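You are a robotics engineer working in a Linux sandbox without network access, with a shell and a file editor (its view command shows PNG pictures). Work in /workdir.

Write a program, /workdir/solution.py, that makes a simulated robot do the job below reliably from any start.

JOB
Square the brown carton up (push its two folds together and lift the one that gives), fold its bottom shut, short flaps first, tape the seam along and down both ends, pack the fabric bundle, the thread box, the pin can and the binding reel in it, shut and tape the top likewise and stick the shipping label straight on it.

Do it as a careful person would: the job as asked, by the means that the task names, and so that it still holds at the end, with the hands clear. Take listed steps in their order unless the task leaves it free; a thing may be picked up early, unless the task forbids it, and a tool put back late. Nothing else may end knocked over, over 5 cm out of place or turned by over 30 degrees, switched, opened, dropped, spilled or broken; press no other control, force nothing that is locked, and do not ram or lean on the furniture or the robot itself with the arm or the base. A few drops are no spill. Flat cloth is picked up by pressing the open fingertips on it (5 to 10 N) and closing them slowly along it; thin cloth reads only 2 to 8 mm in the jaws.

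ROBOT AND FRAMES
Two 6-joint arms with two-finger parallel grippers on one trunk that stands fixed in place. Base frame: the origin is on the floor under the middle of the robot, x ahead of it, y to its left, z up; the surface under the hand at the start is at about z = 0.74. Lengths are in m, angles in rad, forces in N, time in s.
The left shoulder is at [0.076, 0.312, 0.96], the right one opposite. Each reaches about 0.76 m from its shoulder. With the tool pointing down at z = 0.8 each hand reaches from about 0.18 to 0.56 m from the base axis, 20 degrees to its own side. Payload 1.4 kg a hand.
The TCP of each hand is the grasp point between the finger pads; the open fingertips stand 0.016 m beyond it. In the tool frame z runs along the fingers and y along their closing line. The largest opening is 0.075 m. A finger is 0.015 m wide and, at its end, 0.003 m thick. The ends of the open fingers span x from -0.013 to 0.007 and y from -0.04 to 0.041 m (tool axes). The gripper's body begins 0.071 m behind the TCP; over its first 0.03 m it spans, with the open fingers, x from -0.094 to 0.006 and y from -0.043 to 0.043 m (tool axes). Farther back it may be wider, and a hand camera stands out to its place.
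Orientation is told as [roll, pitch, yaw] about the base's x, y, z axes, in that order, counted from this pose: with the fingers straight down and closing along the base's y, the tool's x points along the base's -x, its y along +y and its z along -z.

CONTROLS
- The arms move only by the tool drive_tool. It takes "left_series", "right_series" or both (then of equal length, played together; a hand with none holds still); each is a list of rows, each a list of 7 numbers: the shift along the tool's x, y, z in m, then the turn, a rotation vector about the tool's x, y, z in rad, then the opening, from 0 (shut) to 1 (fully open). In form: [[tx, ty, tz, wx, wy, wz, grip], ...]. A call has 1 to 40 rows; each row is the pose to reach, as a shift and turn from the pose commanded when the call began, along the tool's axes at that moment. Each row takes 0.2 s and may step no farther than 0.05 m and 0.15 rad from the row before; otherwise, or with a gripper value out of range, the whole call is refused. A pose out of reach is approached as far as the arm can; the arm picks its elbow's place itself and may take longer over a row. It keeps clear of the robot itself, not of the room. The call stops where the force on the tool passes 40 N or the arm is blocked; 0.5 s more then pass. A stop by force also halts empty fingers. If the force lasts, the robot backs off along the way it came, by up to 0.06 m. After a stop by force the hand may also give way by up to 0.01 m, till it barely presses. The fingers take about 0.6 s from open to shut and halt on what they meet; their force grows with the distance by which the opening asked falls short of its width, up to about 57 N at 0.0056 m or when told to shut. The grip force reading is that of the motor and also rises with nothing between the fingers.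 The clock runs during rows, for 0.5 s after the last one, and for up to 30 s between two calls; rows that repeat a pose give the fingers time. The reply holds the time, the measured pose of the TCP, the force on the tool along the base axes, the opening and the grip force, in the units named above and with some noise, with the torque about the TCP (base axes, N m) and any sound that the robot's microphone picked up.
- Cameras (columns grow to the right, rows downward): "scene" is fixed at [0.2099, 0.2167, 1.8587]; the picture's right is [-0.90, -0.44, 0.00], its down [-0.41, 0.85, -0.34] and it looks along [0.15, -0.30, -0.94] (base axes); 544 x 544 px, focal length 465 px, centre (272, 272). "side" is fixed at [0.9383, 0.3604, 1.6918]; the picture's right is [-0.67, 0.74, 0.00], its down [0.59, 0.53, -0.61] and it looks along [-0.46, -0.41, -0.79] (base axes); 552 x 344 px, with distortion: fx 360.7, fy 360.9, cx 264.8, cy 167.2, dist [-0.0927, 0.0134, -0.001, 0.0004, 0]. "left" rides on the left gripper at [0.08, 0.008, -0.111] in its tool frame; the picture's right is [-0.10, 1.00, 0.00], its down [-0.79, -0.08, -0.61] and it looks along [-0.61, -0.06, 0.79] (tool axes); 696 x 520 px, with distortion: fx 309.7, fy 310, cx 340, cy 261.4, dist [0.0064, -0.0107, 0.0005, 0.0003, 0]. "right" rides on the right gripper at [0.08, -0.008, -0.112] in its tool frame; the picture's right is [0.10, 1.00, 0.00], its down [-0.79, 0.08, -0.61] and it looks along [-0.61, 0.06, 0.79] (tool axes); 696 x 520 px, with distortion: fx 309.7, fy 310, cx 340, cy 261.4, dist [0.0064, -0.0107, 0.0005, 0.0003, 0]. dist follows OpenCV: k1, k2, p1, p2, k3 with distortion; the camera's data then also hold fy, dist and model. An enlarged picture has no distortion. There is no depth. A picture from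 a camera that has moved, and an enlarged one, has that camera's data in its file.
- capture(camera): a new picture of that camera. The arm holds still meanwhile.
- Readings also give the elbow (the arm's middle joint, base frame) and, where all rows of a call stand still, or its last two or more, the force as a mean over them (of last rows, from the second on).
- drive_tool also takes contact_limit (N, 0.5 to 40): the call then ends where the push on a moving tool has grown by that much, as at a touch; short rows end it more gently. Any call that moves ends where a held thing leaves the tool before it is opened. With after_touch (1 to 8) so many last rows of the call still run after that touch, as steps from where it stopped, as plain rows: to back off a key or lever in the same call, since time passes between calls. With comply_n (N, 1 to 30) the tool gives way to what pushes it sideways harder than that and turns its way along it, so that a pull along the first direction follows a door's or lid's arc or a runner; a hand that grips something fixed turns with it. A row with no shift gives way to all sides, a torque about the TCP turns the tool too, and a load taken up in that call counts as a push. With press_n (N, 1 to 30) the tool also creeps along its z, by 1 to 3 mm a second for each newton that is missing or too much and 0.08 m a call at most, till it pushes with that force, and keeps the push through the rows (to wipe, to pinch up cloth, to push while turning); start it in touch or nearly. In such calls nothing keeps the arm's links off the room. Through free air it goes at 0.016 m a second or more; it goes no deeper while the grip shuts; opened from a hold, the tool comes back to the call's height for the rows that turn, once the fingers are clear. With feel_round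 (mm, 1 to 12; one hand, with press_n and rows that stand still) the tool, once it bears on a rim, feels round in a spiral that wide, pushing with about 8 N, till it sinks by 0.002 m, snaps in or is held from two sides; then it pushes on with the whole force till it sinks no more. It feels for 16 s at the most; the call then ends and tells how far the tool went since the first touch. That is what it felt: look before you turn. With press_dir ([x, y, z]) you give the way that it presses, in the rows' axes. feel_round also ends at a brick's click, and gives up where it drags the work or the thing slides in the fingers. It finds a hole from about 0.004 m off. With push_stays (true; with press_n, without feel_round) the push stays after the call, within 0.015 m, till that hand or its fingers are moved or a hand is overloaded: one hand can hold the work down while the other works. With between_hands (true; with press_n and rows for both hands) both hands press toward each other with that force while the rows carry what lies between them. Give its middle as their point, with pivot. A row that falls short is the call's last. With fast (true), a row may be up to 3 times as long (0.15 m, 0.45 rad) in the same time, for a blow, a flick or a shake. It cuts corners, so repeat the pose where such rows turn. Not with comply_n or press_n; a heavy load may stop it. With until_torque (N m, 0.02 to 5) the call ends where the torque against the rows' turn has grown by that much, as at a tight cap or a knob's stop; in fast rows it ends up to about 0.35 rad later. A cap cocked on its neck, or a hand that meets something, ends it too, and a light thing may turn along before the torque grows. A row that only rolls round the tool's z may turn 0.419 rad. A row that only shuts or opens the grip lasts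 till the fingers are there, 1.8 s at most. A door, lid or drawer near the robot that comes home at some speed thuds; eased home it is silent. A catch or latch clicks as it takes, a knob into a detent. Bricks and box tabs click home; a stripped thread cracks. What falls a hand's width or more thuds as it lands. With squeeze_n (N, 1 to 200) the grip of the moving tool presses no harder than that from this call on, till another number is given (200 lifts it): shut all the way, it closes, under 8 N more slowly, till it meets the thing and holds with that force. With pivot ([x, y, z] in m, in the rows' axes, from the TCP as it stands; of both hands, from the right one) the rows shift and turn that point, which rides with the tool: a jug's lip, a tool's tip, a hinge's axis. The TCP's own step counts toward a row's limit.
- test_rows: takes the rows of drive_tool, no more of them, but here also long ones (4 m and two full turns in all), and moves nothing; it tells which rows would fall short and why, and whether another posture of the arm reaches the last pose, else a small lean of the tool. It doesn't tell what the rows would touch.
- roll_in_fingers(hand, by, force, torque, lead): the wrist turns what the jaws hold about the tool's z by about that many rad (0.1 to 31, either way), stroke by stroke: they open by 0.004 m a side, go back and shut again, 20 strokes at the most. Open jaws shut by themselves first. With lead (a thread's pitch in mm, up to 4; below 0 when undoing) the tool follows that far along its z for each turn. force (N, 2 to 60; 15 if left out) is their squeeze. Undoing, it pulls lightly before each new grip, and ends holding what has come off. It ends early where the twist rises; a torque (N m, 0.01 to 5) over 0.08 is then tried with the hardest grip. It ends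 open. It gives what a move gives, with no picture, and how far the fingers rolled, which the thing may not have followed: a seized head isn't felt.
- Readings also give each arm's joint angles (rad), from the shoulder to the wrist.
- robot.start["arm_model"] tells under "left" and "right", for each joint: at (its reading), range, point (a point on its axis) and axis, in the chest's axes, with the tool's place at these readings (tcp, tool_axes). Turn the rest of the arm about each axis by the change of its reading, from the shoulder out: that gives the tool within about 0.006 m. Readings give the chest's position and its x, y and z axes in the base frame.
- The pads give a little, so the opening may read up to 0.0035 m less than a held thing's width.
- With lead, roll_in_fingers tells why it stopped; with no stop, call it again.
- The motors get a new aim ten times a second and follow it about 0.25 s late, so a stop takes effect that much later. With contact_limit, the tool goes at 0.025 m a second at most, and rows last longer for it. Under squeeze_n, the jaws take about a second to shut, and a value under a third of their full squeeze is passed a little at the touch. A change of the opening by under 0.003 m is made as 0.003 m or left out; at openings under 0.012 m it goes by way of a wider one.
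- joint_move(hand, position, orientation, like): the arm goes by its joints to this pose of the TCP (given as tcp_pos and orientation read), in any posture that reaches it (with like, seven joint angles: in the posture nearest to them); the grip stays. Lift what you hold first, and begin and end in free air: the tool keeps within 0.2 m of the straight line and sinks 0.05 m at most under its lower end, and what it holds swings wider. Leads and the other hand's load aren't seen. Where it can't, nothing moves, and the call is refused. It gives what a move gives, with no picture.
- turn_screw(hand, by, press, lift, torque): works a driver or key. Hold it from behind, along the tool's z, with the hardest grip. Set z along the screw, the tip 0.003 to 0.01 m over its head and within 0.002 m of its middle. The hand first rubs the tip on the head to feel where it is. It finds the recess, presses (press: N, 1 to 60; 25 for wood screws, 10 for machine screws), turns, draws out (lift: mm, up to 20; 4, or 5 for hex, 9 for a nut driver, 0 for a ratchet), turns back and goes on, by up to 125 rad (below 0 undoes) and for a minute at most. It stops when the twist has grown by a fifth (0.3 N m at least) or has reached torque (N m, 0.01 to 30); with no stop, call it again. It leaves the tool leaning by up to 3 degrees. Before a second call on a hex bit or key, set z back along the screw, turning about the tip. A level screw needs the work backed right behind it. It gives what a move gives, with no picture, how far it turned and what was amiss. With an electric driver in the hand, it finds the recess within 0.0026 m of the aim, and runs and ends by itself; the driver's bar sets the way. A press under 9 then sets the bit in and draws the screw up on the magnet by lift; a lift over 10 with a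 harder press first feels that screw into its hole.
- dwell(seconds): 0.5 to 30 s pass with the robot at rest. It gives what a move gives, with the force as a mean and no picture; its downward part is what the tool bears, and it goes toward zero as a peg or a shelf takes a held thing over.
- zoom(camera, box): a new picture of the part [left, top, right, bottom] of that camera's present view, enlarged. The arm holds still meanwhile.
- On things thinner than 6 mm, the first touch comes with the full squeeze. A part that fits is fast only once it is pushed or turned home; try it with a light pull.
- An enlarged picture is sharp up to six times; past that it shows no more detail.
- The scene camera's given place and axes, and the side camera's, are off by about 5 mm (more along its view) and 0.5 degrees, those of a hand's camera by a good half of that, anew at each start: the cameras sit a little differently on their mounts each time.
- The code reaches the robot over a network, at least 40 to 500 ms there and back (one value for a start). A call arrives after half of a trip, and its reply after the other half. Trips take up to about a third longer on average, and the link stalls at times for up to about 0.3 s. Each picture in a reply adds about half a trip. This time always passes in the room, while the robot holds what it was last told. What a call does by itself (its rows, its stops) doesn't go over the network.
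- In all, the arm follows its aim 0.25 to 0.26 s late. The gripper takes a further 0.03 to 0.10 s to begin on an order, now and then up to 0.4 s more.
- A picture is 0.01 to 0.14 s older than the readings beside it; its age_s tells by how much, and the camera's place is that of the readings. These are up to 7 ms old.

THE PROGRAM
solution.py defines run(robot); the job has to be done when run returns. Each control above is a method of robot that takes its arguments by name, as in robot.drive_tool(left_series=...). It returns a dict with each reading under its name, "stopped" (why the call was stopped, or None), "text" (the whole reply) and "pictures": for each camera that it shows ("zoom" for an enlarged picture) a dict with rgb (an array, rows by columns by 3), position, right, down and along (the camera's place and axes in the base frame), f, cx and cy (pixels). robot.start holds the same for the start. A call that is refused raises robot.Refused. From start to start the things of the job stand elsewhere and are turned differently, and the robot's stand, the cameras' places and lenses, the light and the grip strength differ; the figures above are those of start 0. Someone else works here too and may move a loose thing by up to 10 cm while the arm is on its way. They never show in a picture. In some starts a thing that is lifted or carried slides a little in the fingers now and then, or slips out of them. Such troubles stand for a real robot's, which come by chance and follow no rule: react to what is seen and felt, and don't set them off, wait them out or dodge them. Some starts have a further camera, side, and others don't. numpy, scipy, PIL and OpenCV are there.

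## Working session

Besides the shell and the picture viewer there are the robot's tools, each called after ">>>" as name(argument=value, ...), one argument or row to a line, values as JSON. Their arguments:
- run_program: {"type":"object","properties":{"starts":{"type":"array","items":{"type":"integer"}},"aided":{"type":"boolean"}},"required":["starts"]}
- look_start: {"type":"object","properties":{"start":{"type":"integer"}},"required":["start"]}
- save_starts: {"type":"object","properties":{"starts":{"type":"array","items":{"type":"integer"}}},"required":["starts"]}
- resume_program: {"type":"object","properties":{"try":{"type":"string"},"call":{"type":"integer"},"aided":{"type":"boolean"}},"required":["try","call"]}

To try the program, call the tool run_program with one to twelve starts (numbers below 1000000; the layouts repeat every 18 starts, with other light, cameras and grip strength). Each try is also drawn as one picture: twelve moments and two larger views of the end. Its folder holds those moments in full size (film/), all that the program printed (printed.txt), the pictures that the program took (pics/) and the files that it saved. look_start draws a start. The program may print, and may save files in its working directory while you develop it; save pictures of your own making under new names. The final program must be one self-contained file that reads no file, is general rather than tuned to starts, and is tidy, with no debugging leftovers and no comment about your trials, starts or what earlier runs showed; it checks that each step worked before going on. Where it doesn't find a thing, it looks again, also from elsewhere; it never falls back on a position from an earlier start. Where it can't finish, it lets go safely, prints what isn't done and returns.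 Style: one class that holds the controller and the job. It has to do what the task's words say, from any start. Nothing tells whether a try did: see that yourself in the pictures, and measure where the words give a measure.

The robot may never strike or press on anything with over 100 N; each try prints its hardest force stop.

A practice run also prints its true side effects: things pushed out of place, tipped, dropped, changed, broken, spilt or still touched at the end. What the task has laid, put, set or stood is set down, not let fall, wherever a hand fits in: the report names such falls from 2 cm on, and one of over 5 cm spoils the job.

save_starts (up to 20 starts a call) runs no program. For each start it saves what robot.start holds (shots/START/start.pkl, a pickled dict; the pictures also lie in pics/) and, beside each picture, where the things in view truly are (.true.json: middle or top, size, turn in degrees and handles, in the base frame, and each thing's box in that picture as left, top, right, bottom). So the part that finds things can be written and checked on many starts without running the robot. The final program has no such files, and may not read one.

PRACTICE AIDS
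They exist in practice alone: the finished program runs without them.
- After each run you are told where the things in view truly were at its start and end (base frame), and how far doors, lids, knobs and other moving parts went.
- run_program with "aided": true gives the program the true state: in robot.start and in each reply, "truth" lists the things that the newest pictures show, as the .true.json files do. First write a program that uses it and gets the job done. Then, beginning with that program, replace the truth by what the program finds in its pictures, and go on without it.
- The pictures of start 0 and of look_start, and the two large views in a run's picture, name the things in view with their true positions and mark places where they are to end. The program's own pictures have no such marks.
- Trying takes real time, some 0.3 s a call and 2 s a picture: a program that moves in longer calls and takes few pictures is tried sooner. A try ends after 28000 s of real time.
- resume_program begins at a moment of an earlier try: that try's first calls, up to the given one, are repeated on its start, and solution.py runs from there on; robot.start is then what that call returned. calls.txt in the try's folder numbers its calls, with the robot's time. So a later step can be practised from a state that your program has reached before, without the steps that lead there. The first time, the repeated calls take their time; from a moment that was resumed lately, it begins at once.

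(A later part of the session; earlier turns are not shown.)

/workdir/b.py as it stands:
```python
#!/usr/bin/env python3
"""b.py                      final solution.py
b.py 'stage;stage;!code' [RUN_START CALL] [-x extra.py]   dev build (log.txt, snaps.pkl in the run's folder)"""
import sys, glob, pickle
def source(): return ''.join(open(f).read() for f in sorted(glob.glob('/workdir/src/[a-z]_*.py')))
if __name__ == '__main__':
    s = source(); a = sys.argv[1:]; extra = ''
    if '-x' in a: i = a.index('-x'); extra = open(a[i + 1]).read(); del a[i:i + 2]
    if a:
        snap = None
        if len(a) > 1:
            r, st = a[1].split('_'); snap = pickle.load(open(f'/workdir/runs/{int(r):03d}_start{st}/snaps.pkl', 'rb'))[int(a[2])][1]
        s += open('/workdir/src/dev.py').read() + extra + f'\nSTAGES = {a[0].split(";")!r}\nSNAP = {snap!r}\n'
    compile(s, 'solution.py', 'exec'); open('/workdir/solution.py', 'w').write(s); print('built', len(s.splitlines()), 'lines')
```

```bash
cd /workdir && cat src/c_way.py; cat src/dev.py
```

```text
# ---------------------------------------------------------------- how the hands meet the things

HANDLER = {'fabric bundle': 'left', 'thread box': 'left', LABEL: 'left',
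           'pin can': 'right', 'binding reel': 'right', GUN: 'right'}
# Where each item goes in the carton, and how far the hand leans away from the far wall.
SLOTS = {'fabric bundle': (.04, .039, 16), 'thread box': (-.024, .041, 0),
         'pin can': (.04, -.06, 16), 'binding reel': (-.023, -.046, 0)}
CREASE_YAW, SEAM_YAW, LABEL_YAW = -7, 51, 20
HOVER = .05
ON_END, ON_TOP = HALF_LENGTH + CARD + ROLLER_RADIUS, CARD + ROLLER_RADIUS


def parked(hand):
    return Way(vec(.174, .545 * SIDE[hand], .99), turn(Z, 65 * SIDE[hand]) @ DOWN)


def backed(way, distance, **changes):
    return shifted(way, -way.R[:, 2] * distance, **changes)


def above(hand, way, height):
    return eased(hand, shifted(way, Z * height, force=ZERO))


def pitched(way, axis, degrees):
    """The waypoint turned about its grasp point."""
    R = turn(axis, degrees) @ way.R
    return shifted(way, (way.R - R) @ TIP_TO_TCP, R=R)


def poke(flat, y, z, lean=12, force=ZERO):
    """The left fingers' leading corners at a point over the flat carton's middle line."""
    R = pointing(vec(0, -sin(lean), -cos(lean)), -Y)
    return on(flat, Way(vec(0, y, z) - R[:, 0] * .007, R, .5, force))


def stop(flat, y, lean=0, force=ZERO):
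    """The right fingertips on the table at the flat carton's middle line."""
    return on(flat, Way(Y * y, pointing(vec(.1, sin(lean), -cos(lean)), -X), .02, force))


def opened(flat, fold, angle, push):
    """Both hands on the folds of a carton that is open by this angle; its right fold is at y = fold."""
    across = vec(0, 2 * HALF_WIDTH + 2 * HALF_LENGTH * cos(angle), 2 * HALF_LENGTH * sin(angle))
    force = -unit(across) * push
    left = poke(flat, fold + across[1] + .006 * sin(angle), across[2] + .003, 12 + angle / 10, force)
    right = stop(flat, fold - .005, max(angle - 50, 0), vec(0, -force[1], -4))
    return {'left': eased('left', left), 'right': right}


def pinch(carton, wall, angle, along, out, lean, camera=1):
    """Jaws on both faces of an upper flap that is folded in by this angle."""
    R = pointing(vec(0, sin(lean), -cos(lean)), Y * camera)
    flap = on(hinge(carton, wall), Pose(ZERO, turn(Y, angle)))
    return on(flap, Way(vec(-CARD / 2, along, out) - R @ TIP_TO_TCP, R))


def raising(hand, carton, goal, lean, along):
    """Waypoints up to the upper flap of a lying carton, and on till the carton stands at the goal."""
    start, end = (pinch(c, FAR, 0, along, .05, lean * SIDE[hand], -SIDE[hand]) for c in (carton, goal))
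    grasp = pitched(start, carton.R[:, 1], 22)._replace(grip=.7)
    height, width, upright = end.p[2] - TABLE, 2 * HALF_WIDTH * sin(carton.skew), 94 if goal.down == SHUT else 91
    swing = [shifted(pitched(end, Y, angle - 90), vec(ahead, 0, up + height * (sin(angle) - 1) + width * cos(angle)))
             for angle, ahead, up in ((50, -.03, .012), (80, 0, .02), (upright, 0, .025))]
    return [backed(grasp, .065), grasp, shifted(pitched(start, carton.R[:, 1], 30), Z * .05), *swing,
            pitched(end, Y, upright - 90), backed(pitched(end, Y, -3), .065)]


def squaring_pinch(hand, carton):
    side = SIDE[hand]
    return pinch(carton, END[hand], 0, -.018 * side, .042, 15 * side, -side)


def long_pinch(carton, wall, angle, down=0):
    along, out, lean = (-.083, .055, 52) if wall == FAR else (.086, .06, -74)
    return pinch(carton, wall, angle, along, out, lean)._replace(force=-Z * down)


def short_push(hand, carton, angle, push=0, gap=0):
    """Fingertips on the outer face of a short flap that is folded in by this angle."""
    flap = on(hinge(carton, END[hand]), Pose(ZERO, turn(Y, angle)))
    lean = np.interp(angle, (75, 120, 140), (30, 20, 8))
    way = on(flap, Way(vec(-.006 - gap, -.02 * SIDE[hand], .055), np.eye(3), .02, X * push))
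    return way._replace(R=carton.R @ pointing(vec(.25 * cos(lean), -SIDE[hand] * sin(lean), -cos(lean)), -X))


def short_hold(carton, z, down=0):
    """The open right hand across the ends of both short flaps."""
    return eased('right', on(rim(carton), Way(vec(-.028, 0, z), pointing(vec(.15, .15, -1), -X), 1, -Z * down)))


def seam_hold(carton, z, down=0):
    """The open left hand across the seam."""
    return on(rim(carton), Way(vec(0, .045, z), pointing(vec(0, -.9, -1), Y), 1, -Z * down))


def brace(carton, z, down=0):
    """The left fingertips on the far flap, clear of the gun at the left end."""
    return on(rim(carton), Way(vec(.06, .06, z), pointing(vec(-.85, -1.1, -1), turn(Z, 95) @ X), .02, -Z * down))


def pad(hand, point, force=ZERO):
    """The back of a fingertip on a level face, where it has the best hold."""
    out = outward(hand, point)
    R = pointing(out * sin(38) - Z * cos(38), np.cross(Z, out) * SIDE[hand])
    return Way(point + Z * .002, R, 0, force)


def squeeze(hand, frame, x, z, pitch, push, gap=0):
    """The back of a fingertip on an end wall."""
    inward, slant = -Y * SIDE[hand], turn(Y, pitch) @ X
    R = pointing(inward * cos(52) + slant * sin(52), -slant) @ turn(Z, 90 * SIDE[hand])
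    return on(frame, Way(vec(x, 0, z) - inward * (.108 + gap), R, 0, (inward + Z * .1) * push))


def item_grasp(name, yaw, lean):
    """The jaws round an item's upper part."""
    R = turn(Z, yaw) @ DOWN @ turn(Y, lean)
    return Way(Z * (ITEMS[name][2] - .016) - (R @ TIP_TO_TCP) * vec(.5, .5, 0), R, 1)


def lowering(carton, name, grasp):
    """Waypoints that take an item from over the open flaps down to its slot."""
    hand, (x, y, lean) = HANDLER[name], SLOTS[name]
    way = on(lying(0, y, 90 * SIDE[hand] - bearing(grasp.R[:, 0]), 4 * CARD - HALF_HEIGHT), grasp)
    return [above(hand, on(carton, Way(way.p + X * x * share, turn(Y, -lean) @ way.R)), height)
            for share, height in ((0, .18), (0, .12), (.5, .08), (1, .045), (1, .002))]


def gun_grasp(lean, for_taping=False):
    """The jaws round the gun's handle; for taping, the camera lies over the roll."""
    R = pointing(vec(sin(lean), 0, -cos(lean)), X if for_taping else -X)
    return Way(vec(-.022 if for_taping else -.04, 0, GUN_MIDDLE) - R @ TIP_TO_TCP, R, .8)


def item_grasps(name, *leans):
    yaws = range(0, 360, 180 if ITEMS[name][0] > ITEMS[name][1] else 30)
    return [item_grasp(name, yaw, lean) for lean in leans for yaw in yaws]


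def working_grasps(name):
    """The grasps with which the gun can tape, or the hand with an item fits into the carton."""
    return [gun_grasp(15, True)] if name == GUN else item_grasps(name, 11)


def moving_grasps(name):
    return [gun_grasp(lean) for lean in (15, 25, 35, 0)] if name == GUN else item_grasps(name, 12, -12, -28)


def rolling(carton, grasp, y, z, tilt, force=ZERO):
    """The gun's roller at a point over the seam, with the handle tilted ahead by so much."""
    along, across = vec(0, -sin(tilt), -cos(tilt)), vec(0, -cos(tilt), sin(tilt))
    R = np.column_stack([along, across, -X])
    way = on(Pose(vec(0, y, z) - R @ GUN_ROLLER, R), grasp)
    return on(rim(carton), Way(way.p, way.R, None, force, grasp.R.T @ (GUN_ROLLER - grasp.p)))


def label_pinch(label, back=0, up=0):
    """The jaws round the label's free end."""
    return on(label, Way(vec(.012 - 1.5 * LABEL_THIRD - back, 0, up), pointing(vec(cos(25), 0, -sin(25)), -Y)))


def laying(spot, grasp, slope, height=0):
    """The label with its far edge in place, sloping up from there to the third that is held."""
    bend = LABEL_THIRD * vec(1.5 - 2 * cos(slope), 0, 2 * sin(slope)) + Z * height
    return on(on(spot, Pose(bend, turn(Y, 20))), shifted(grasp, X * LABEL_THIRD / 2))


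def stamp(spot, x, z, down=0):
    """The open right hand across the label."""
    return on(spot, Way(vec(x, 0, z), pointing(vec(-.6, .15, -1), -X), .6, -Z * down))


def stamps(spot, *places):
    """Waypoints that press the label on at these places along it."""
    return [stamp(spot, x, *step) for x in places for step in ((.012, 0), (0, 0), (0, 9), (0, 9), (0, 0), (.012, 0))]


# ================= dev harness
import pickle, base64, zlib, traceback, time, sys
np.set_printoptions(precision=3, suppress=True, linewidth=200)
LOG = []; TRUTH = {}; N = [0]
def log(*a): LOG.append(' '.join(str(x) for x in a))
def mm(v): return '[' + ' '.join(str(int(round(x * 1000))) for x in v) + ']'
def true_carton():
    t = TRUTH; k = 'brown carton'
    if not all(n in t for n in (k, k + ' back wall')): return ''
    f, b = (vec(*t[k + n]['centre']) for n in ('', ' back wall'))
    flaps = ' '.join(w[0] + e[0] + f"{t[n]['now']:.0f}" for e in ('bottom', 'top') for w in ('left', 'right', 'front', 'back') if (n := f'{k} {w} {e} flap') in t and abs(t[n]['now']) > 2.5)
    return f"C{mm((f + b) / 2)} y{(t[k]['yaw'] + 180) % 180 - 90:.0f} t{t[k]['tilt']} s{180 - t[k + ' back wall']['now']:.0f} {flaps}"
def wrap(name, after):
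    f = getattr(Packer, name, None)
    def g(self, *a, **k):
        t = time.process_time(); r = f(self, *a, **k); after(self, r, time.process_time() - t, *a, **k); return r
    if f: setattr(Packer, name, g)
def after_call(self, r, dt, control, **k):
    N[0] += 1; TRUTH.update({t['name']: t for t in r.get('truth', [])})
    if control in ('drive_tool', 'joint_move', 'dwell'):
        fr = [f.name for f in traceback.extract_stack() if f.name not in ('g', 'after_call', 'play', 'move', 'go', 'both', '<genexpr>', '<lambda>')][-1]
        s = ''
        for h in SIDE:
            if h + '_series' in k or k.get('hand') == h:
                p = self.pose(h); w = self.way[h]
                s += f" {h[0]}{mm(p.p + p.R @ w.at)} e{mm(p.p + p.R @ w.at - w.p - w.R @ w.at)} r{np.degrees(norm(rotation_vector(p.R @ w.R.T))):.0f} o{self.opening(h) * 1000:.1f}"
        notes = [l[:110] for l in r.get('text', '').splitlines() if any(w in l for w in ('out of reach', 'leant', 'heard', 'left the'))]
        log(N[0], fr, s, true_carton(), *notes, r.get('stopped') or '')
wrap('call', after_call)
wrap('find_carton', lambda self, c, dt, *a, **k: log(N[0], f'  SEEN C{mm(c.p)} y{heading(c):.1f} s{c.skew:.1f} up{c.up} fit {FIT[0]:.2f} true', true_carton(), f'{dt:.0f}s'))
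def after_note(self, r, dt, name, *a, **k):
    t = TRUTH.get('red tape gun' if name == GUN else name)
    p = r and (on(r, lying(.030, .018, 0, 0)).p if name == GUN else r.p)
    log(N[0], '  SEEN', name, r and f'{mm(p[:2])} y{bearing(r.R[:, 0]):.0f}', t and f"true {mm(t['centre'])} y{t['yaw']} t{t['tilt']}")
wrap('note', after_note)
wrap('calibrate', lambda self, r, dt: log('  CAL', *[f'{np.degrees(o[:6]).round(1)}{mm(o[6:])}' for o in self.arm_error.values()], self.scene_error, f'{dt:.0f}s'))
wrap('sighting', lambda self, r, dt, *a: LOG.__setitem__(-1, LOG[-1] + f' |{r and len(r[0])}'))
wrap('best_spot', lambda self, r, dt, name, *a: log('  SPOT', name, mm(r.p[:2]), f'{bearing(r.R[:, 0]):.0f} {dt:.0f}s'))
wrap('plan_zone', lambda self, r, dt: log('  ZONE flat', mm(self.flat_spot.p[:2]), 'bench', mm(self.bench.p[:2]), 'edge', np.round(self.edge, 3)))
wrap('roll', lambda self, r, dt, *a: LOG.__setitem__(-1, LOG[-1] + f' ROLLER {mm(r)}'))
def after_room(self, r, dt):
    from PIL import Image
    Image.fromarray((np.minimum(self.room.image, .03) / .03 * 150 + 100 * (self.room.image > 0)).astype(np.uint8)[::-2, ::-2]).save('room.png')
wrap('map_room', after_room)
def look(self, cam, p, half):
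    v = view_of(self.robot.capture(camera=cam)['pictures'][cam]); N[0] += 1; c = project(v, np.array(p)); r = half * v.focal[0] / norm(v.p - p); h, w = v.image.shape[:2]
    self.call('zoom', camera=cam, box=[int(max(c[0] - r * w / h, 0)), int(max(c[1] - r, 0)), int(min(c[0] + r * w / h, w)), int(min(c[1] + r, h))])
FIT = [0]; _fit = fit_carton; _like = likeness
def fit_carton(*a):
    r = _fit(*a); FIT[0] = r[1]; return r
def likeness(*a):
    r = _like(*a); log(N[0], f'  like {r[0]:.2f} {mm(r[1])}'); return r
_hub = hub_offset; _tape = taped_share
def taped_share(*a):
    r = _tape(*a); log(N[0], f'  taped {r:.2f}'); return r
def hub_offset(v):
    r = _hub(v); log(N[0], '  hub', r if r is None else (r * 1000).round(1)); return r
_fl = fit_label
def fit_label(v, g, *a):
    r = _fl(v, g, *a); t = TRUTH.get(LABEL)
    if traceback.extract_stack()[-2].name != 'detect_label': log(N[0], '  labelfit', r and (mm(r.p), mm(on(inverse(g), r).p), round(float(bearing(on(inverse(g), r).R[:, 0])), 1)), t and f"true {mm(t['centre'])} y{t['yaw']} z{mm(t['foot_top_z'])}")
    return r
def plain(v):
    if isinstance(v, tuple) and hasattr(v, '_fields'):
        return ('@' + type(v).__name__, [plain(x) for x in (v._replace(image=v.image.shape) if isinstance(v, View) else v)])
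    if isinstance(v, dict): return {k: plain(x) for k, x in v.items() if k != 'pictures'}
    if isinstance(v, (list, tuple)): return type(v)(plain(x) for x in v)
    if isinstance(v, np.ndarray): return ('@a', v.shape, (np.minimum(v, .1) * 1000).astype(np.uint8).tobytes()) if v.size > 50000 else ('@l', v.tolist())
    return v.item() if isinstance(v, np.generic) else v
def fancy(v):
    if isinstance(v, tuple) and v and isinstance(v[0], str) and v[0][0] == '@':
        if v[0] == '@l': return np.array(v[1])
        if v[0] == '@a': return np.frombuffer(v[2], np.uint8).reshape(v[1]) / 1000
        r = globals()[v[0][1:]](*[fancy(x) for x in v[1]])
        return r._replace(image=np.zeros(r.image, np.float32)) if v[0] == '@View' else r
    if isinstance(v, dict): return {k: fancy(x) for k, x in v.items()}
    return type(v)(fancy(x) for x in v) if isinstance(v, (list, tuple)) else v
SNAPS = {}
def snap(self, name):
    SNAPS[N[0]] = (name, base64.b64encode(zlib.compress(pickle.dumps((N[0], TRUTH, plain({k: v for k, v in self.__dict__.items() if k != 'robot'}))), 9)))
    log(f'== {name} @{N[0]}')
_att = Packer.attempt
def attempt(self, step, *a):
    def logged(*a):
        snap(self, step.__name__ + ''.join(f'({x!r})' for x in a))
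        try: return step(*a)
        except Exception as e: log('FAILED', repr(e)); print(step.__name__, N[0], str(e)[:150]); raise
    if SKIP[0]:
        if SKIP[0][0] == step.__name__ and (len(SKIP[0]) == 1 or a == SKIP[0][1:]): SKIP[1] -= 1
        if SKIP[1]: return
        SKIP[0] = None
    if step.__name__ == STOP[0]: raise StopIteration
    return _att(self, logged, *a)
Packer.attempt = attempt; SKIP = [None, 1]; STOP = [None]
def job(self, first=None, nth=1, stop=None):
    SKIP[:] = (first,) if isinstance(first, str) else first, nth; STOP[0] = stop
    try: self.work()
    except StopIteration: pass
def run(robot):
    if SNAP:
        self = Packer.__new__(Packer); N[0], t, d = pickle.loads(zlib.decompress(base64.b64decode(SNAP))); TRUTH.update(t)
        self.__dict__.update(fancy(d)); self.robot = robot; self.call('capture', camera='scene')
    else: self = Packer(robot)
    try:
        for name in STAGES:
            snap(self, name); exec('self.' + name + '()' * (name[-1] != ')') if not name.startswith('!') else name[1:], globals(), {'self': self})
        snap(self, 'end')
    except Exception as e:
        log('FAILED', repr(e), '' if isinstance(e, RuntimeError) else traceback.format_exc()); print(LOG[-1][:600]); snap(self, 'failed')
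    open('log.txt', 'w').write('\n'.join(LOG) + '\n'); pickle.dump(SNAPS, open('snaps.pkl', 'wb'))
```

```bash
cd /workdir && cat src/a_kin.py
```

```text
"""Squares a flat carton, tapes its bottom, packs it, tapes its top and labels it.

Lengths are in m, forces in N, joint angles in rad and all other angles in degrees.
A hand's pose is that of its fingertips. The arms are soft, so a force is exerted by
aiming each joint beyond its place by the torque wanted over its stiffness.
"""
import contextlib
import itertools
from collections import namedtuple

import cv2
import numpy as np
from scipy.ndimage import map_coordinates
from scipy.optimize import least_squares
from scipy.spatial.transform import Rotation

# ---------------------------------------------------------------- geometry

X, Y, Z = np.eye(3)
ZERO = np.zeros(3)
DOWN = np.diag([-1., 1., -1.])
TABLE = 0.74

Pose = namedtuple('Pose', 'p R')
# A waypoint: the grip (None keeps it) and the force exerted at the point `at` of the tool.
Way = namedtuple('Way', 'p R grip force at', defaults=(None, ZERO, ZERO))


def vec(*values):
    return np.array(values, float)


def norm(v):
    return np.linalg.norm(v, axis=-1)


def unit(v):
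    return v / norm(v)


def sin(degrees):
    return np.sin(np.radians(degrees))


def cos(degrees):
    return np.cos(np.radians(degrees))


def bearing(v):
    return np.degrees(np.arctan2(v[1], v[0]))


def rotation(vector):
    return cv2.Rodrigues(np.array(vector, float))[0]


def rotation_vector(R):
    return Rotation.from_matrix(R).as_rotvec()


def turn(axis, degrees):
    return rotation(axis * np.radians(degrees))


def pointing(z, x):
    """Tool axes with z as given and x as near as can be to the one given."""
    z = unit(z)
    x = unit(x - z * (x @ z))
    return np.column_stack([x, np.cross(z, x), z])


def lying(x, y, yaw, z=TABLE):
    return Pose(vec(x, y, z), turn(Z, yaw))


def on(frame, local):
    """A pose or waypoint given in a frame, told in the frame's parent."""
    placed = local._replace(p=frame.p + frame.R @ local.p, R=frame.R @ local.R)
    return placed._replace(force=frame.R @ local.force) if isinstance(local, Way) else placed


def place(frame, point):
    return frame.p + frame.R @ point


def inverse(pose):
    return Pose(-pose.R.T @ pose.p, pose.R.T)


def shifted(pose, by, **changes):
    return pose._replace(p=pose.p + by, **changes)


def nudged(pose, error):
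    """The pose after a shift and a rotation vector, both along its own axes."""
    return shifted(pose, pose.R @ error[:3], R=pose.R @ rotation(error[3:6]))


def between(a, b, share):
    return Pose(a.p + (b.p - a.p) * share, rotation(rotation_vector(b.R @ a.R.T) * share) @ a.R)


def carried(frame, balls):
    """Rows of x, y, z and radius, given in a frame, told in the frame's parent."""
    return np.column_stack([frame.p + balls[:, :3] @ frame.R.T, balls[:, 3]])


# ---------------------------------------------------------------- the arms

SIDE = {'left': 1., 'right': -1.}
OTHER = {'left': 'right', 'right': 'left'}
UPPER_ARM, FOREARM, FOREARM_BEND = 0.264, np.hypot(.245, .06), np.arctan2(.06, .245)
WRIST_LINK, WRIST_TO_TIP, TIP_TO_TCP = 0.074, vec(.044, 0, .1823), vec(0, 0, -.016)
FLANGE = np.array([[0, 0, 1.], [0, 1, 0], [-1, 0, 0]])
LOWEST = vec(-2.58, -1.535, FOREARM_BEND + .1, -1.535, .035, -2.059)
HIGHEST = vec(3., 2.059, 3.054, 1.535, 3.106, 2.059)
STIFFNESS = vec(80, 80, 80, 10, 10, 10)
FRICTION_LAG = vec(.004, .011, .010, .007, .007, .007)
JAWS = 0.075
TRUNK = np.array([(.095, y, .855, .07) for y in np.linspace(-.37, .37, 17)])


def base(hand):
    return vec(.06, .3 * SIDE[hand], .96)


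def outward(hand, p):
    """The level direction from the arm's base to a point."""
    return unit((p - base(hand)) * vec(1, 1, 0))


def chain(hand, q):
    """The fingertips' pose, a point on each joint's axis, and these axes."""
    side = SIDE[hand]
    swing = rotation(Z * -side * q[0])
    shoulder = base(hand) + swing[:, 0] * .02
    elbow = shoulder + swing @ vec(np.sin(q[1]), 0, np.cos(q[1])) * UPPER_ARM
    forearm = swing @ rotation(Y * (q[1] + q[2] - np.pi / 2))
    knuckle = elbow + forearm @ vec(.245, 0, .06)
    link = forearm @ rotation(Y * q[3])
    wrist = knuckle + link[:, 0] * WRIST_LINK
    R = link @ rotation(Z * side * (q[4] - np.pi / 2)) @ rotation(X * -side * q[5]) @ FLANGE
    points = np.array([base(hand), shoulder, elbow, knuckle, wrist, wrist])
    axes = np.array([-side * Z, *[swing[:, 1]] * 3, side * link[:, 2], -side * R[:, 2]])
    return Pose(wrist + R @ WRIST_TO_TIP, R), points, axes


def forward(hand, q):
    return chain(hand, q)[0]


def truly(hand, q, error):
    """The fingertips' pose at these readings, given the errors of the joints, the base and the tool."""
    pose = forward(hand, q + error[:6])
    return shifted(pose, error[6:9] + pose.R @ error[9:12])


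def solve(hand, pose):
    """Joint angles for a pose; they lie outside their ranges where it is out of reach."""
    side = SIDE[hand]
    wrist = pose.p - pose.R @ WRIST_TO_TIP - base(hand)
    yaw = np.arctan2(wrist[1], wrist[0])
    R = rotation(Z * -yaw) @ pose.R
    swerve, pitch = np.arcsin(np.clip(R[1, 2], -1, 1)), np.arctan2(-R[2, 2], R[0, 2])
    rest = (rotation(Y * pitch) @ rotation(Z * swerve)).T @ R @ FLANGE.T
    out = np.hypot(wrist[0], wrist[1]) - .02 - WRIST_LINK * np.cos(pitch)
    up = wrist[2] + WRIST_LINK * np.sin(pitch)
    bend = np.arccos(np.clip((out ** 2 + up ** 2 - UPPER_ARM ** 2 - FOREARM ** 2)
                             / (2 * UPPER_ARM * FOREARM), -1, 1))
    lift = np.arctan2(out, up) - np.arctan2(FOREARM * np.sin(bend), UPPER_ARM + FOREARM * np.cos(bend))
    elbow = bend + FOREARM_BEND
    return vec(-side * yaw, lift, elbow, pitch - lift - elbow + np.pi / 2,
               side * swerve + np.pi / 2, -side * np.arctan2(rest[2, 1], rest[1, 1]))


def margin(hand, *poses):
    """How far (rad) the joints stay from their limits in all of these poses."""
    q = np.array([solve(hand, pose) for pose in poses])
    return min((q - LOWEST).min(), (HIGHEST - q).min())


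def eased(hand, way):
    """The waypoint with the tool leant outward, and rolled, as far as the arm's reach asks for."""
    for lean in range(0, 60, 2):
        leant = way._replace(R=turn(np.cross(outward(hand, way.p), Z), lean) @ way.R)
        roll = solve(hand, leant)[5]
        leant = leant._replace(R=leant.R @ rotation(Z * SIDE[hand] * (roll - np.clip(roll, -1.95, 1.95))))
        if margin(hand, leant) > .06:
            return leant
    return way


FINGER_BALLS = np.array([(0, -.004, .004), (-.004, -.02, .007), (-.008, -.036, .011), (-.028, -.036, .008),
                         (-.008, -.064, .015), (-.035, -.061, .014), (-.06, -.068, .013), (-.082, -.074, .011)])
PALM_BALLS = np.array([(x, y, -.091, .014) for x in (-.005, -.031, -.057, -.083) for y in (-.032, 0, .032)]
                      + [(-.044, 0, z, .033) for z in (-.121, -.151, -.182, -.216)]
                      + [(x, 0, -.134, .007) for x in (0, .025, .05, .075)] + [(.092, 0, -.136, .016)])


def hand_balls(pose, grip):
    """Balls that cover the gripper and its camera."""
    x, z, r = FINGER_BALLS.T
    fingers = [np.column_stack([x, side * (grip * JAWS / 2 + r * .8), z, r]) for side in (1, -1)]
    return carried(pose, np.vstack([*fingers, PALM_BALLS]))


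def arm_balls(hand, q, grip):
    """Balls that cover the whole arm."""
    pose, (_, shoulder, elbow, knuckle, wrist, _), axes = chain(hand, q)
    links = [(*(shoulder + (elbow - shoulder) * t), .04) for t in (.5, .75, 1)]
    links += [(*(elbow + (knuckle - elbow) * t), .033) for t in np.arange(1, 6) / 6]
    links += [(*knuckle, .045), (*(knuckle + wrist) / 2, .035)]
    links += [(*(wrist + axes[4] * SIDE[hand] * d), .032) for d in (.035, .068)]
    return np.vstack([hand_balls(pose, grip), links])


def ball_gap(a, b):
    return (norm(a[:, None, :3] - b[None, :, :3]) - a[:, None, 3] - b[None, :, 3]).min()


def level_gap(a, b):
    return ball_gap(a * vec(1, 1, 0, 1), b * vec(1, 1, 0, 1))


def post_gap(balls, posts):
    """The least distance between balls and upright cylinders (x, y, top, radius)."""
    aside = norm(balls[:, None, :2] - posts[None, :, :2]) - posts[None, :, 3]
    above = balls[:, None, 2] - posts[None, :, 2]
    outside = np.hypot(np.maximum(aside, 0), np.maximum(above, 0))
    return (outside + np.minimum(np.maximum(aside, above), 0) - balls[:, None, 3]).min()


# ---------------------------------------------------------------- the things

# The carton's frame lies in the middle of its walls, with y along its length and z toward
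# the flaps that are up. Its walls, and their flaps, go round as near, left, far, right.
Carton = namedtuple('Carton', 'p R skew up down')
HALF_LENGTH, HALF_WIDTH, HALF_HEIGHT, FLAP, CARD = .1015, .078, .0435, .0784, .0035
NEAR, LEFT, FAR, RIGHT = range(4)
END = {'left': LEFT, 'right': RIGHT}
OPEN, SHUT = (0, 0, 0, 0), (90, 90, 90, 90)
ON_ITS_SIDE = np.column_stack([Z, Y, -X])

GUN, LABEL = 'tape gun', 'shipping label'
ITEMS = {'fabric bundle': vec(.104, .053, .033), 'thread box': vec(.09, .046, .03),
         'pin can': vec(.052, .052, .026), 'binding reel': vec(.055, .055, .034)}
LABEL_THIRD, LABEL_WIDTH, LABEL_HEIGHT, LABEL_DROOP = .038, .076, .075, (0, 20, 25)
# The gun's frame lies on the table under the handle's front end, with x toward the roller.
GUN_MIDDLE, GUN_WEIGHT, HANDLE_WIDTH = .029, 3.9, .022
GUN_ROLL, GUN_ROLLER, ROLLER_RADIUS = vec(.06, .029, GUN_MIDDLE), vec(.167, -.03, GUN_MIDDLE), .012
GUN_HUB, HUB_RADIUS = vec(.06, .0267, .051), .036

# Upright cylinders (x, y, top, radius) that cover each thing; the label's cover its feeder.
POSTS = {name: np.array([(x * (length - width) * .55, 0, height, width * (.5 if length == width else .58))
                         for x in (-1, 0, 1)]) for name, (length, width, height) in ITEMS.items()}
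POSTS[GUN] = np.array([(x, 0, .045, .014) for x in np.linspace(-.117, 0, 7)]
                      + [(.06, .029, .058, .054), (.125, -.005, .055, .022), (.16, -.022, .058, .02)])
POSTS[LABEL] = np.array([(x, y, LABEL_HEIGHT, .02) for x in np.linspace(-.04, .07, 5)
                         for y in np.linspace(-.044, .044, 4)])
# Balls that cover each thing while it is carried.
BALLS = {name: POSTS[name] * vec(1, 1, .5, 1) for name in ITEMS}
BALLS[GUN] = np.array([(x, 0, GUN_MIDDLE, .018) for x in np.linspace(-.113, 0, 6)]
                      + [(*(GUN_ROLL + turn(Z, angle) @ X * .028), .033) for angle in range(0, 360, 60)]
                      + [(.13, -.005, GUN_MIDDLE, .027), (.16, -.022, GUN_MIDDLE, .028)])
BALLS[LABEL] = np.array([(x, y, z, .01) for x, z in ((-.04, 0), (0, -.005), (.05, -.02)) for y in (-.03, .03)])


def standing(x, y, yaw, skew=90, up=OPEN, down=OPEN):
    height = HALF_HEIGHT + (FLAP if down == OPEN else CARD / 2)
    return Carton(*lying(x, y, yaw, TABLE + height), skew, up, down)


def on_its_side(x, y, yaw, skew, down=OPEN):
    """The carton on a long wall with open flaps toward the robot; at a skew of 2 it is flat."""
    height = HALF_WIDTH * sin(skew) + CARD
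    return Carton(vec(x, y, TABLE + height), turn(Z, yaw) @ ON_ITS_SIDE, skew, OPEN, down)


def heading(carton):
    return bearing(np.cross(carton.R[:, 1], Z))


def changed(carton, dx, dy, yaw, skew=0):
    """The carton slid, turned and sheared by so much, still resting on the table."""
    rise = HALF_WIDTH * (sin(carton.skew + skew) - sin(carton.skew)) * carton.R[2, 0]
    return shifted(carton, vec(dx, dy, rise), R=turn(Z, yaw) @ carton.R, skew=carton.skew + skew)


def rim(carton):
    """The frame in the middle between the hinges of the upper long flaps."""
    return on(carton, Pose(Z * HALF_HEIGHT, np.eye(3)))


def blocks_on(frame, blocks):
    """Blocks, each a middle and three half edges, given in a frame, told in its parent."""
    placed = np.array(blocks) @ frame.R.T
    placed[:, 0] += frame.p
    return placed


def hinge(carton, wall):
    """The frame in the middle of a wall's upper crease, with x inward and z up."""
    if wall in (NEAR, FAR):
        middle = vec(sin(carton.skew), -cos(carton.skew), 0) * HALF_WIDTH * (wall - 1)
        return on(carton, lying(*middle[:2], 90 * wall, HALF_HEIGHT))
    return on(carton, lying(0, HALF_LENGTH * (2 - wall), carton.skew + 90 * (wall + 1), HALF_HEIGHT - CARD))


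def panels(carton):
    """The carton's walls and flaps as blocks."""
    blocks = []
    for wall in (NEAR, LEFT, FAR, RIGHT):
        half, height = (HALF_WIDTH, HALF_HEIGHT - CARD) if wall % 2 else (HALF_LENGTH, HALF_HEIGHT)
        middle = vec(-CARD / 2, 0, -height)
        local = [(middle, Y * half, Z * height, X * CARD / 2)]
        for end, angle in ((Z, carton.up[wall]), (-Z, carton.down[wall])):
            flap, face = end * cos(angle) + X * sin(angle), end * sin(angle) - X * cos(angle)
            local.append((middle + end * height + flap * FLAP / 2, Y * (half - .003),
                          flap * FLAP / 2, face * CARD / 2))
        blocks.append(blocks_on(hinge(carton, wall), local))
    return np.vstack(blocks)


def label_blocks(droop):
    """The label's thirds as blocks, each sloping down by its angle."""
    halves = np.array([turn(Y, angle) @ X * LABEL_THIRD / 2 for angle in droop])
    middles = 2 * halves.cumsum(0) - halves - X * 1.5 * LABEL_THIRD
    return [(middle, half, Y * LABEL_WIDTH / 2, ZERO) for middle, half in zip(middles, halves)]


def carton_posts(carton):
    grid = np.array([(1, a, b, 0) for a in np.linspace(-.9, .9, 7) for b in (-1, 0, 1)])
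    points = (grid @ panels(carton)).reshape(-1, 3)
    return np.column_stack([points, np.full(len(points), .01)])
```

```bash
cd /workdir && cat l.py ed.py; ls runs | tail -6; ./l.py 77_9 175 215 | cut -c1-210
```

```text
#!/usr/bin/env python3
"""l.py RUN [from] [to]: the log without repeated carton states"""
import sys,re,glob
a=sys.argv[1:]; lo=int(a[1]) if len(a)>1 else 0; hi=int(a[2]) if len(a)>2 else 9999
r,*st=a[0].split('_')
for f in sorted(glob.glob(f'/workdir/runs/{int(r):03d}_start{st[0] if st else "*"}/log.txt')):
    last=None; n=0
    for l in open(f):
        m=re.match(r'(\d+) |== .* @(\d+)',l); n=int(m[1] or m[2]) if m else n
        if not lo<=n<=hi or re.match(r'\d+ travel( +[lr]\[1[67]\d -?5[34]\d \d+\] e\S+ \S+ \S+ r\d o\S+)+ (C|$)',l): continue
        l=l.replace(' lb90 rb90 fb90 bb90',' sb90')
        m=list(re.finditer(r'C\[[^]]*\] y\S+ t\d+ s\d+( [lrfbs][bt]-?\d+)*',l))
        if m:
            if m[-1][0]==last: l=l.replace(last,'')
            last=m[-1][0]
        print(re.sub(' +',' ',l.rstrip())[:200])
def sub(f,a,b):
    f='/workdir/src/'+[n for n in __import__('os').listdir('/workdir/src') if n.startswith(f)][0]
    s=open(f).read(); assert s.count(a)==1,(f,a,s.count(a)); open(f,'w').write(s.replace(a,b))
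075_start1
076_start1
077_start15
077_start2
077_start7
077_start9
175 like 0.72 [-6 -2 0]
176 pick r[397 -551 753] e[-2 0 -1] r0 o59.9 C[466 -47 862] y52 t90 s89 lb87 rb86 fb40 bb24
177 grip r[399 -554 753] e[0 -3 -1] r1 o21.8
178 pick r[398 -550 801] e[-1 1 -3] r0 o21.8
179 travel l[424 -19 977] e[-3 2 -3] r0 o75.0
180 hold_seam l[415 -27 904] e[-12 -5 -5] r4 o75.0 C[483 -25 862] y50 t90 s89 lb94 rb86 fb43 bb32
181 travel r[577 -147 854] e[-4 -2 -1] r1 o21.8 C[483 -26 862] y50 t90 s89 lb94 rb86 fb43 bb32
182 hub [-5.7 -0. 4.6]
183 roll r[547 -120 849] e[-6 3 -6] r2 o21.8 C[480 -23 862] y50 t90 s92 lb94 rb89 fb44 bb32 ROLLER [-2 -111 -56]
184 roll r[548 -120 893] e[-1 -2 -8] r1 o21.8 ROLLER [-3 -118 -12]
185 roll r[526 -100 918] e[-23 17 -1] r4 o21.8 ROLLER [-1 -88 13]
186 roll r[509 -93 904] e[35 -37 -17] r8 o21.8 C[481 -26 862] y50 t90 s91 lb95 rb110 fb44 bb32 ROLLER [-7 -70 -1]
187 end_tape l[423 -17 944] e[0 -1 -1] r1 o75.0 C[461 -6 862] y48 t90 s88 lb94 rb108 fb48 bb32
188 end_tape l[430 21 947] e[-19 -19 12] r7 o6.7 C[473 29 863] y36 t91 s89 lb87 rb108 fb45 bb32
189 end_tape l[432 23 932] e[-16 -18 23] r6 o7.3 C[478 31 862] y35 t90 s90 lb86 rb109 fb46 bb34
190 roll r[430 -64 912] e[39 -74 -9] r20 o21.8 C[453 34 866] y27 t90 s90 lb86 rb172 fb45 bb35
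191 roll r[417 -55 917] e[27 -65 -4] r23 o21.8 C[443 38 870] y25 t90 s90 lb86 rb172 fb45 bb36 ft3 ROLLER [-34 25 11]
192 roll r[414 -59 918] e[49 -90 10] r27 o21.8 C[436 35 872] y24 t93 s90 lb87 rb166 fb44 bb35 stopped in row 4 (left hand): the force on the tool passed its limit at 44 N (the readings are from after 
FAILED RuntimeError('a move was stopped: stopped in row 4 (left hand): the force on the tool passed its limit at 44 N (the readings are from after the stop); the commanded pose is now the measured one
193 let_go r[375 17 1090] e[6 -4 -21] r5 o21.8 C[420 27 876] y25 t100 s88 lb89 rb123 fb44 bb32
194 let_go l[358 54 1081] e[-25 23 116] r24 o18.5 C[401 39 862] y24 t90 s88 lb88 rb102 fb36 bb29 left hand out of reach, approached as far as the arm can: row 8 (row 8: joint 4, 5 at its end (1 is at 
195 let_go l[363 54 1078] e[-25 -32 90] r23 o18.5 left hand out of reach, approached as far as the arm can: row 1 (row 1: joint 4, 5 at its end (1 is at the sho
196 travel r[362 -473 923] e[-51 66 120] r13 o21.8 C[401 39 862] y25 t90 s88 lb88 rb102 fb36 bb29
197 travel r[439 -538 824] e[26 1 21] r4 o21.8
198 put r[452 -537 789] e[40 2 36] r5 o21.8
199 put r[452 -538 786] e[39 1 33] r5 o21.8
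200 grip r[444 -541 781] e[32 -1 28] r5 o59.9
201 put r[442 -537 826] e[29 2 24] r4 o59.9
202 travel l[231 513 900] e[57 -32 -90] r23 o18.5 r[200 -549 1013] e[26 -4 23] r4 o59.9
203 park r[173 -547 994] e[-1 -2 4] r1 o59.9
204 SEEN C[398 37 862] y23.1 s90.0 up(40, 85, 40, 85) fit 0.80 true 0s
== tape @204
205 SEEN tape gun [472 -498] y45 true [477 -508 769] y42.0 t0
206 SEEN tape gun [472 -498] y45 true [477 -508 769] y42.0 t0
 SPOT tape gun [420 -540] 40 3s
207 travel r[436 -561 804] e[0 -1 1] r1 o59.9
208 like 0.68 [-2 0 0]
209 pick r[433 -561 756] e[0 -1 3] r0 o59.9
210 grip r[435 -562 753] e[1 -2 0] r0 o21.8
211 pick r[433 -558 798] e[0 2 -5] r0 o21.8
212 travel r[388 -564 800] e[-2 2 -4] r0 o21.8
213 put r[389 -567 754] e[0 -1 1] r0 o21.8
214 put r[389 -567 753] e[0 -2 0] r0 o21.8
215 grip r[388 -567 754] e[-1 -1 0] r1 o59.9
```

```bash
cd /workdir && cat dr.py; cat sn.py; grep -n "^def " src/b_vis.py
```

```text
#!/usr/bin/env python3
"""dr.py 'stages' starts...: kinematic dry run with perfect sensing; prints reach/clearance warnings. -v prints the log"""
import sys, pickle, os, numpy as np, b, traceback
V = '-v' in sys.argv; args = [a for a in sys.argv[1:] if a != '-v']
def one(n):
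    g = {}; exec(b.source() + open('src/dev.py').read(), g); globals().update({k: v for k, v in g.items() if k[0] != '_' and k not in ('b', 'sys')})
    out = {}
    def where(): return '/'.join([f.name for f in traceback.extract_stack() if f.filename == '<string>' and f.name not in ('g', 'play', 'move', 'go', 'both', 'call', 'run', '<module>', '<genexpr>', '<lambda>', 'logged', 'attempt', 'work', 'job')][-2:])
    def warn(kind, v): k = (where(), kind); out[k] = min(out.get(k, 9), v)
    class Rb:
        Refused = OSError
        def __init__(s): s.start = pickle.load(open(f'shots/{n}/start.pkl', 'rb'))
        def drive_tool(s, **k):
            for h in SIDE:
                if h + '_series' in k:
                    a = np.array(k[h + '_series']); d = np.diff(np.vstack([np.zeros(7), a]), axis=0)
                    if norm(d[:, :3]).max() > .05: warn('LONG ROW', 0)
                    T[0] += len(a) * .2 / (1 + ('left_series' in k and 'right_series' in k))
            T[0] += .7
            return {'stopped': None, **{h + '_joint angles': np.insert(solve(h, P.way[h]), 2, 0) for h in SIDE}, **{h + '_opening': .03 for h in SIDE}}
        def __getattr__(s, name): return lambda **k: {'stopped': None, 'pictures': {**s.start['pictures'], 'zoom': s.start['pictures']['scene']}}
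    T = [0]; P = Packer(Rb()); P.overview = lambda: P.whole
    def search(name):
        import json, glob
        t = {x['name']: x for f in glob.glob(f'shots/{n}/**/*.true.json', recursive=True) for x in json.load(open(f))["things"]}
        t = t.get('red tape gun' if name == GUN else name) or (print(n, 'unknown', name) or {'centre': [.5, -.7], 'yaw': 0})
        P.things[name] = on(lying(*t['centre'][:2], t['yaw']), lying(-.03 * (name == GUN), -.018 * (name == GUN), 0, 0))
    P.search = search
    cache = f'/tmp/map{n}.pkl'
    if os.path.exists(cache): P.park(); P.__dict__.update(fancy(pickle.load(open(cache, 'rb'))))
    else: g['require'] = lambda *a: 0; P.map_table(); pickle.dump(plain({k: getattr(P, k) for k in ('things', 'carton', 'edge', 'room')}), open(cache, 'wb'))
    pts = vec(.15, -.75) + np.dstack(np.indices((700, 1500))) / 1000; dep = P.over_table(pts)
    P.room = Plan(vec(.15, -.75), cv2.distanceTransform(((dep > 0) & (dep < .43) & (abs(pts[..., 1]) < .55)).astype(np.uint8), cv2.DIST_L2, 3) / 1000); P.survey = lambda *a: 0
    def req(c, m):
        if not c and any(w in m for w in ('reach', 'free way', 'no room', 'cannot be')): warn(m, 0)
    g['require'] = req
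    def fc(*gs, **k):
        P.park(); P.carton = min(gs, key=lambda c: abs(c.skew - P.carton.skew)); return P.carton
    P.find_carton = fc; P.find = lambda name: P.things[name]; P.look_closely = P.gauge_gun = lambda *a: True
    g['snap'] = lambda *a: 0; g['fit_label'] = lambda v, guess, *a: guess; g['taped_share'] = lambda *a: 1; P.last_seen['carton'] = None
    mv = P.move
    def move(*st, **k):
        for s in st:
            a = dict(P.way); mv(s, **k)
            for h in s:
                qa = solve(h, P.way[h]); qa = qa + P.deflection(h, qa, P.way[h].force, P.way[h].at); m = min(margin(h, P.way[h]), (qa - LOWEST).min(), (HIGHEST - qa).min())
                if m < .04: warn('margin ' + h + ' j%d' % (1 + np.minimum(solve(h, P.way[h]) - LOWEST, HIGHEST - solve(h, P.way[h])).argmin()), m)
            for t in (.33, .67, 1):
                B = {h: P.balls(h, solve(h, a[h]) * (1 - t) + solve(h, P.way[h]) * t, P.way[h].grip) for h in SIDE}
                if (d := ball_gap(*B.values())) < .022: warn('arms', d)
                for h in s:
                    if (d := post_gap(B[h], P.posts('carton', *P.things))) < .01: warn('trunk ' + h, d)
                    if LABEL in P.things and 'take_label' not in where() and (d := post_gap(B[h], carried(P.things[LABEL], POSTS[LABEL]))) < .012: warn('feeder ' + h, d)
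    P.move = move
    if os.path.exists('dr_patch.py'): exec(open('dr_patch.py').read(), g, {'P': P})
    try:
        for name in args[0].split(';'): exec('self.' + name + '()' * (name[-1] != ')') if name[0] != '!' else name[1:], g, {'self': P})
    except Exception as e: out[('EXC', repr(e) + str([f.name for f in traceback.extract_tb(e.__traceback__)][-3:]))] = 0
    return '\n'.join([l for l in LOG if V or 'SPOT' in l or 'ZONE' in l] * ('-q' not in os.environ.get('Q', '')) + [f'{n}: {T[0]:.0f}s ' + '; '.join(f'{k[0]} {k[1]} {v:.3f}' for k, v in out.items())])
if __name__ == '__main__':
    from multiprocessing import Pool
    with Pool(2, maxtasksperchild=1) as p:
        for r in p.imap(one, [int(a) for a in args[1:]] or range(18)): print(r)
import b; exec(b.source()+open('src/dev.py').read())
def snapshot(run,n):
    r,st=run.split('_'); s=pickle.load(open(f'runs/{int(r):03d}_start{st}/snaps.pkl','rb'))[n][1]
    P=Packer.__new__(Packer); _,t,d=pickle.loads(zlib.decompress(base64.b64decode(s))); P.__dict__.update(fancy(d)); return P,t
import json, glob
from PIL import Image
def picture(f):
    f=f.rsplit('.',1)[0]; d=json.load(open(f+'.json')); d['rgb']=np.array(Image.open(f+'.png').convert('RGB')); return view_of(d)
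def blockgap(balls,blk):
    ax=np.array([unit(v) for v in blk[1:]]); h=norm(blk[1:]); d=abs((balls[:,:3]-blk[0])@ax.T)-h
    return (norm(np.maximum(d,0))-balls[:,3])
18:def table_colour(rgb):
26:def view_of(picture):
34:def project(view, points):
41:def ground(view, pixels, z):
48:def sample(image, pixels, order=1, outside=0):
52:def plan_of(view, middle, half, z):
59:def shares(image):
66:def brownness(image):
71:def bare(image):
76:def disc(diameter):
80:def clear(image):
86:def patches(plan, mask, bridge=3):
98:def patch_like(plan, mask, size, bridge=3, slack=.022):
105:def bright_disc(plan, radius):
120:def detect_item(name, view, middle, half, floor=TABLE):
133:def detect_gun(view, middle, half):
148:def detect_label(view, middle, half):
168:def detect(name, view, middle, half):
174:def silhouette(view, blocks, shrink=1):
181:def edge_points(blocks):
185:def match_outline(view, blocks, inside, shade, usable, reach):
208:def misses(view, points, match):
213:def fit_outline(view, shape, spread, inside, shade, usable, reaches):
223:def fit_label(view, guess, droop=ZERO):
240:def best_shift(view, blocks, evidence, far):
254:def card_edges(view):
258:def fit_carton(view, guesses, usable, far):
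278:def taped_share(view, carton):
286:def table_edge(plan):
295:def fingertips(views, expected):
305:def likeness(known, seen, usable):
320:def hub_offset(view):
```

```bash
cd /workdir && grep -h "stopped" runs/07*/log.txt runs/06*/log.txt | grep -v FAILED | sed 's/.*stopped/stopped/' | cut -c1-420 | sort | uniq | head; grep -h "left the" runs/077*/log.txt | cut -c1-500 | head -3; sed -n 192,193p runs/077_start9/calls.txt | cut -c1-600
```

```text
stopped in row 4 (left hand): the force on the tool passed its limit at 44 N (the readings are from after the stop); the commanded pose is now the measured one
stopped in row 4 (right hand): the force on the tool passed its limit at 42 N (the readings are from after the stop); the commanded pose is now the measured one
stopped in row 6 (right hand): the held thing left the tool; the commanded pose is now the measured one
100 pick  r[616 -107 835] e[22 6 31] r6 o0.0 C[477 192 746] y12 t0 s2  stopped in row 6 (right hand): the held thing left the tool; the commanded pose is now the measured one stopped in row 6 (right hand): the held thing left the tool; the commanded pose is now the measured one
FAILED RuntimeError('a move was stopped: stopped in row 6 (right hand): the held thing left the tool; the commanded pose is now the measured one')
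192 423.6 s drive_tool
193 424.8 s drive_tool
```

```bash
cd /workdir && ./l.py 77_9 118 174 | cut -c1-170
```

```text
118 push l[482 25 870] e[2 -17 6] r3 o38.1 r[483 -291 740] e[-1 8 0] r2 o0.0 C[489 -134 809] y1 t38 s40
119 open_carton l[483 -176 938] e[0 -10 -2] r2 o38.1 r[484 -300 743] e[0 4 3] r1 o0.0 C[490 -240 842] y-1 t104 s104
120 open_carton l[482 46 845] e[1 4 2] r1 o38.1 r[484 -300 741] e[-1 4 1] r1 o0.0 C[493 -127 794] y-1 t30 s30
121 open_carton l[480 67 882] e[0 0 -1] r0 o38.1 r[483 -324 778] e[-1 5 -2] r1 o0.0 C[494 -100 784] y-1 t0 s31
123 SEEN C[488 -101 785] y-1.4 s32.3 up(0, 0, 0, 0) fit 0.80 true 0s
== erect @123
124 travel l[363 -78 840] e[0 0 -2] r0 o52.4
125 stand_up l[402 -125 826] e[-2 0 2] r0 o52.4
126 grip l[403 -127 829] e[-1 -2 5] r1 o2.5 C[488 -93 782] y-3 t14 s9 bb-7
127 stand_up l[467 -76 952] e[3 1 8] r1 o2.5 C[417 -52 863] y1 t90 s39
128 grip l[466 -75 950] e[3 2 6] r1 o37.5 C[416 -52 862] y1 t90 s39
129 stand_up l[461 -32 986] e[0 -2 -4] r1 o37.5
131 SEEN C[412 -54 862] y0.9 s39.0 up(0, 0, 0, 0) fit 0.71 true 0s
== square @131
132 travel l[401 63 993] e[-2 3 -5] r0 o44.5 r[402 -142 995] e[-1 3 -3] r0 o45.1
133 square l[404 58 934] e[0 -2 5] r1 o44.5 r[403 -143 928] e[-1 3 0] r0 o45.1 C[414 -52 863] y1 t89 s39
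134 grip l[403 58 932] e[0 -1 4] r1 o2.5 r[403 -143 928] e[-1 2 -1] r0 o2.5 C[417 -50 863] y2 t90 s38
135 square l[398 39 933] e[-19 -1 -1] r5 o2.5 r[434 -169 932] e[14 -5 -1] r4 o2.8 C[430 -54 865] y13 t89 s135 lb3
136 square l[439 56 933] e[-2 3 5] r0 o2.5 r[441 -153 929] e[-1 0 0] r0 o2.5 C[456 -46 862] y3 t90 s87
137 grip l[439 56 931] e[-2 2 3] r0 o37.5 r[441 -153 929] e[0 0 0] r0 o37.5 C[454 -46 862] y4 t90 s86
138 square l[440 55 998] e[-1 2 0] r0 o37.5 r[441 -153 999] e[0 0 1] r0 o37.5
140 SEEN C[450 -48 862] y3.4 s86.5 up(0, 0, 0, 0) fit 0.74 true 0s
== fold_short_flaps @140
141 travel l[425 81 956] e[1 -3 -1] r1 o2.2 r[437 -177 958] e[1 3 1] r0 o2.2
142 fold_short_flaps l[423 27 948] e[-1 0 -2] r0 o2.0 r[440 -123 949] e[3 -1 -2] r1 o2.0 C[455 -48 862] y5 t90 s83 lb36 rb34
143 fold_short_flaps l[425 25 865] e[0 10 2] r1 o2.0 r[436 -119 865] e[0 -8 3] r1 o2.2 C[453 -44 862] y4 t90 s88 lb145 rb144 ft3
144 fold_short_flaps l[423 37 959] e[-1 -1 -2] r0 o2.2 r[438 -134 959] e[2 0 -2] r0 o2.2 C[453 -44 862] y4 t90 s88 lb76 rb75 ft3
146 SEEN C[450 -44 862] y2.4 s90.0 up(0, 71.0, 0, 71.0) fit 0.78 true 0s
== fold_far_flap @146
147 travel r[423 -42 979] e[1 3 3] r0 o75.0 C[453 -44 862] y4 t90 s88 lb76 rb75
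148 fold_far_flap r[419 -43 887] e[-3 2 -1] r0 o75.0 C[454 -44 862] y4 t90 s88 lb102 rb109
149 travel l[525 79 988] e[4 2 1] r0 o45.4
150 pinch_long_flap l[527 29 950] e[-1 -1 -1] r0 o45.4
151 grip l[525 29 945] e[-3 -1 -5] r1 o2.5 C[460 -42 862] y2 t90 s89 lb102 rb110 bb8
152 fold_far_flap l[500 35 935] e[10 7 3] r5 o3.1 C[465 -38 864] y5 t89 s89 lb110 rb118 bb48 ft-3
153 fold_far_flap r[401 -64 963] e[-21 1 -42] r10 o75.0 C[474 -66 934] y5 t85 s88 lb97 rb107 bb49
155 carry_by_flap l[511 8 973] e[5 -7 41] r7 o2.5 C[486 -68 885] y-8 t64 s90 lb86 rb85 bb35
156 crease_long_flap l[507 15 950] e[11 -1 38] r8 o2.8 C[493 -64 885] y-5 t65 s92 lb89 rb87 bb66 lt3 ft10
157 crease_long_flap l[522 9 974] e[12 -5 36] r8 o2.5 C[492 -68 882] y-8 t67 s92 lb89 rb87 bb29 lt3 ft10
158 grip l[516 11 959] e[5 -3 20] r3 o22.7 C[494 -58 863] y15 t89 s91 lb87 rb83 bb30 ft10
159 release_long_flap l[490 63 963] e[0 -1 -2] r0 o22.7 C[484 -49 862] y19 t90 s91 lb87 rb83 bb30 ft10
161 SEEN C[479 -52 862] y18.9 s90.0 up(0, 85, 40, 85) fit 0.83 true 0s
== fold_near_flap @161
162 travel l[363 44 977] e[1 0 -1] r0 o44.5 C[484 -49 862] y19 t90 s91 lb87 rb83 bb30
163 pinch_long_flap l[379 -9 959] e[-1 2 -2] r1 o44.5
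164 grip l[381 -10 959] e[0 1 -2] r0 o2.5 C[485 -48 862] y19 t90 s91 lb87 rb83 bb30
165 carry_by_flap l[358 -5 959] e[1 2 -2] r1 o2.5 C[463 -44 862] y19 t90 s91 lb87 rb83 bb30
166 crease_long_flap l[415 13 917] e[4 3 4] r4 o2.5 C[477 -44 864] y19 t90 s90 lb89 rb89 fb80 bb24 bt3
167 crease_long_flap l[397 5 944] e[2 1 -2] r1 o2.5 C[472 -46 863] y19 t90 s89 lb88 rb86 fb45 bb24 bt3
168 carry_by_flap l[375 -35 947] e[0 1 1] r0 o2.5 C[466 -47 862] y52 t90 s89 lb88 rb86 fb45 bb24 bt3
169 grip l[374 -35 945] e[-1 1 0] r0 o22.4 C[466 -47 862] y52 t90 s89 lb87 rb86 fb40 bb24 bt3
170 release_long_flap l[336 10 958] e[-2 1 1] r0 o22.4 C[466 -47 862] y52 t90 s89 lb87 rb86 fb40 bb24
172 SEEN C[462 -50 862] y51.4 s90.0 up(40, 85, 40, 85) fit 0.78 true 0s
== tape @172
173 SEEN tape gun [428 -504] y42 true [432 -514 769] y39.0 t0
174 travel r[403 -547 801] e[-2 3 -2] r0 o59.9
```

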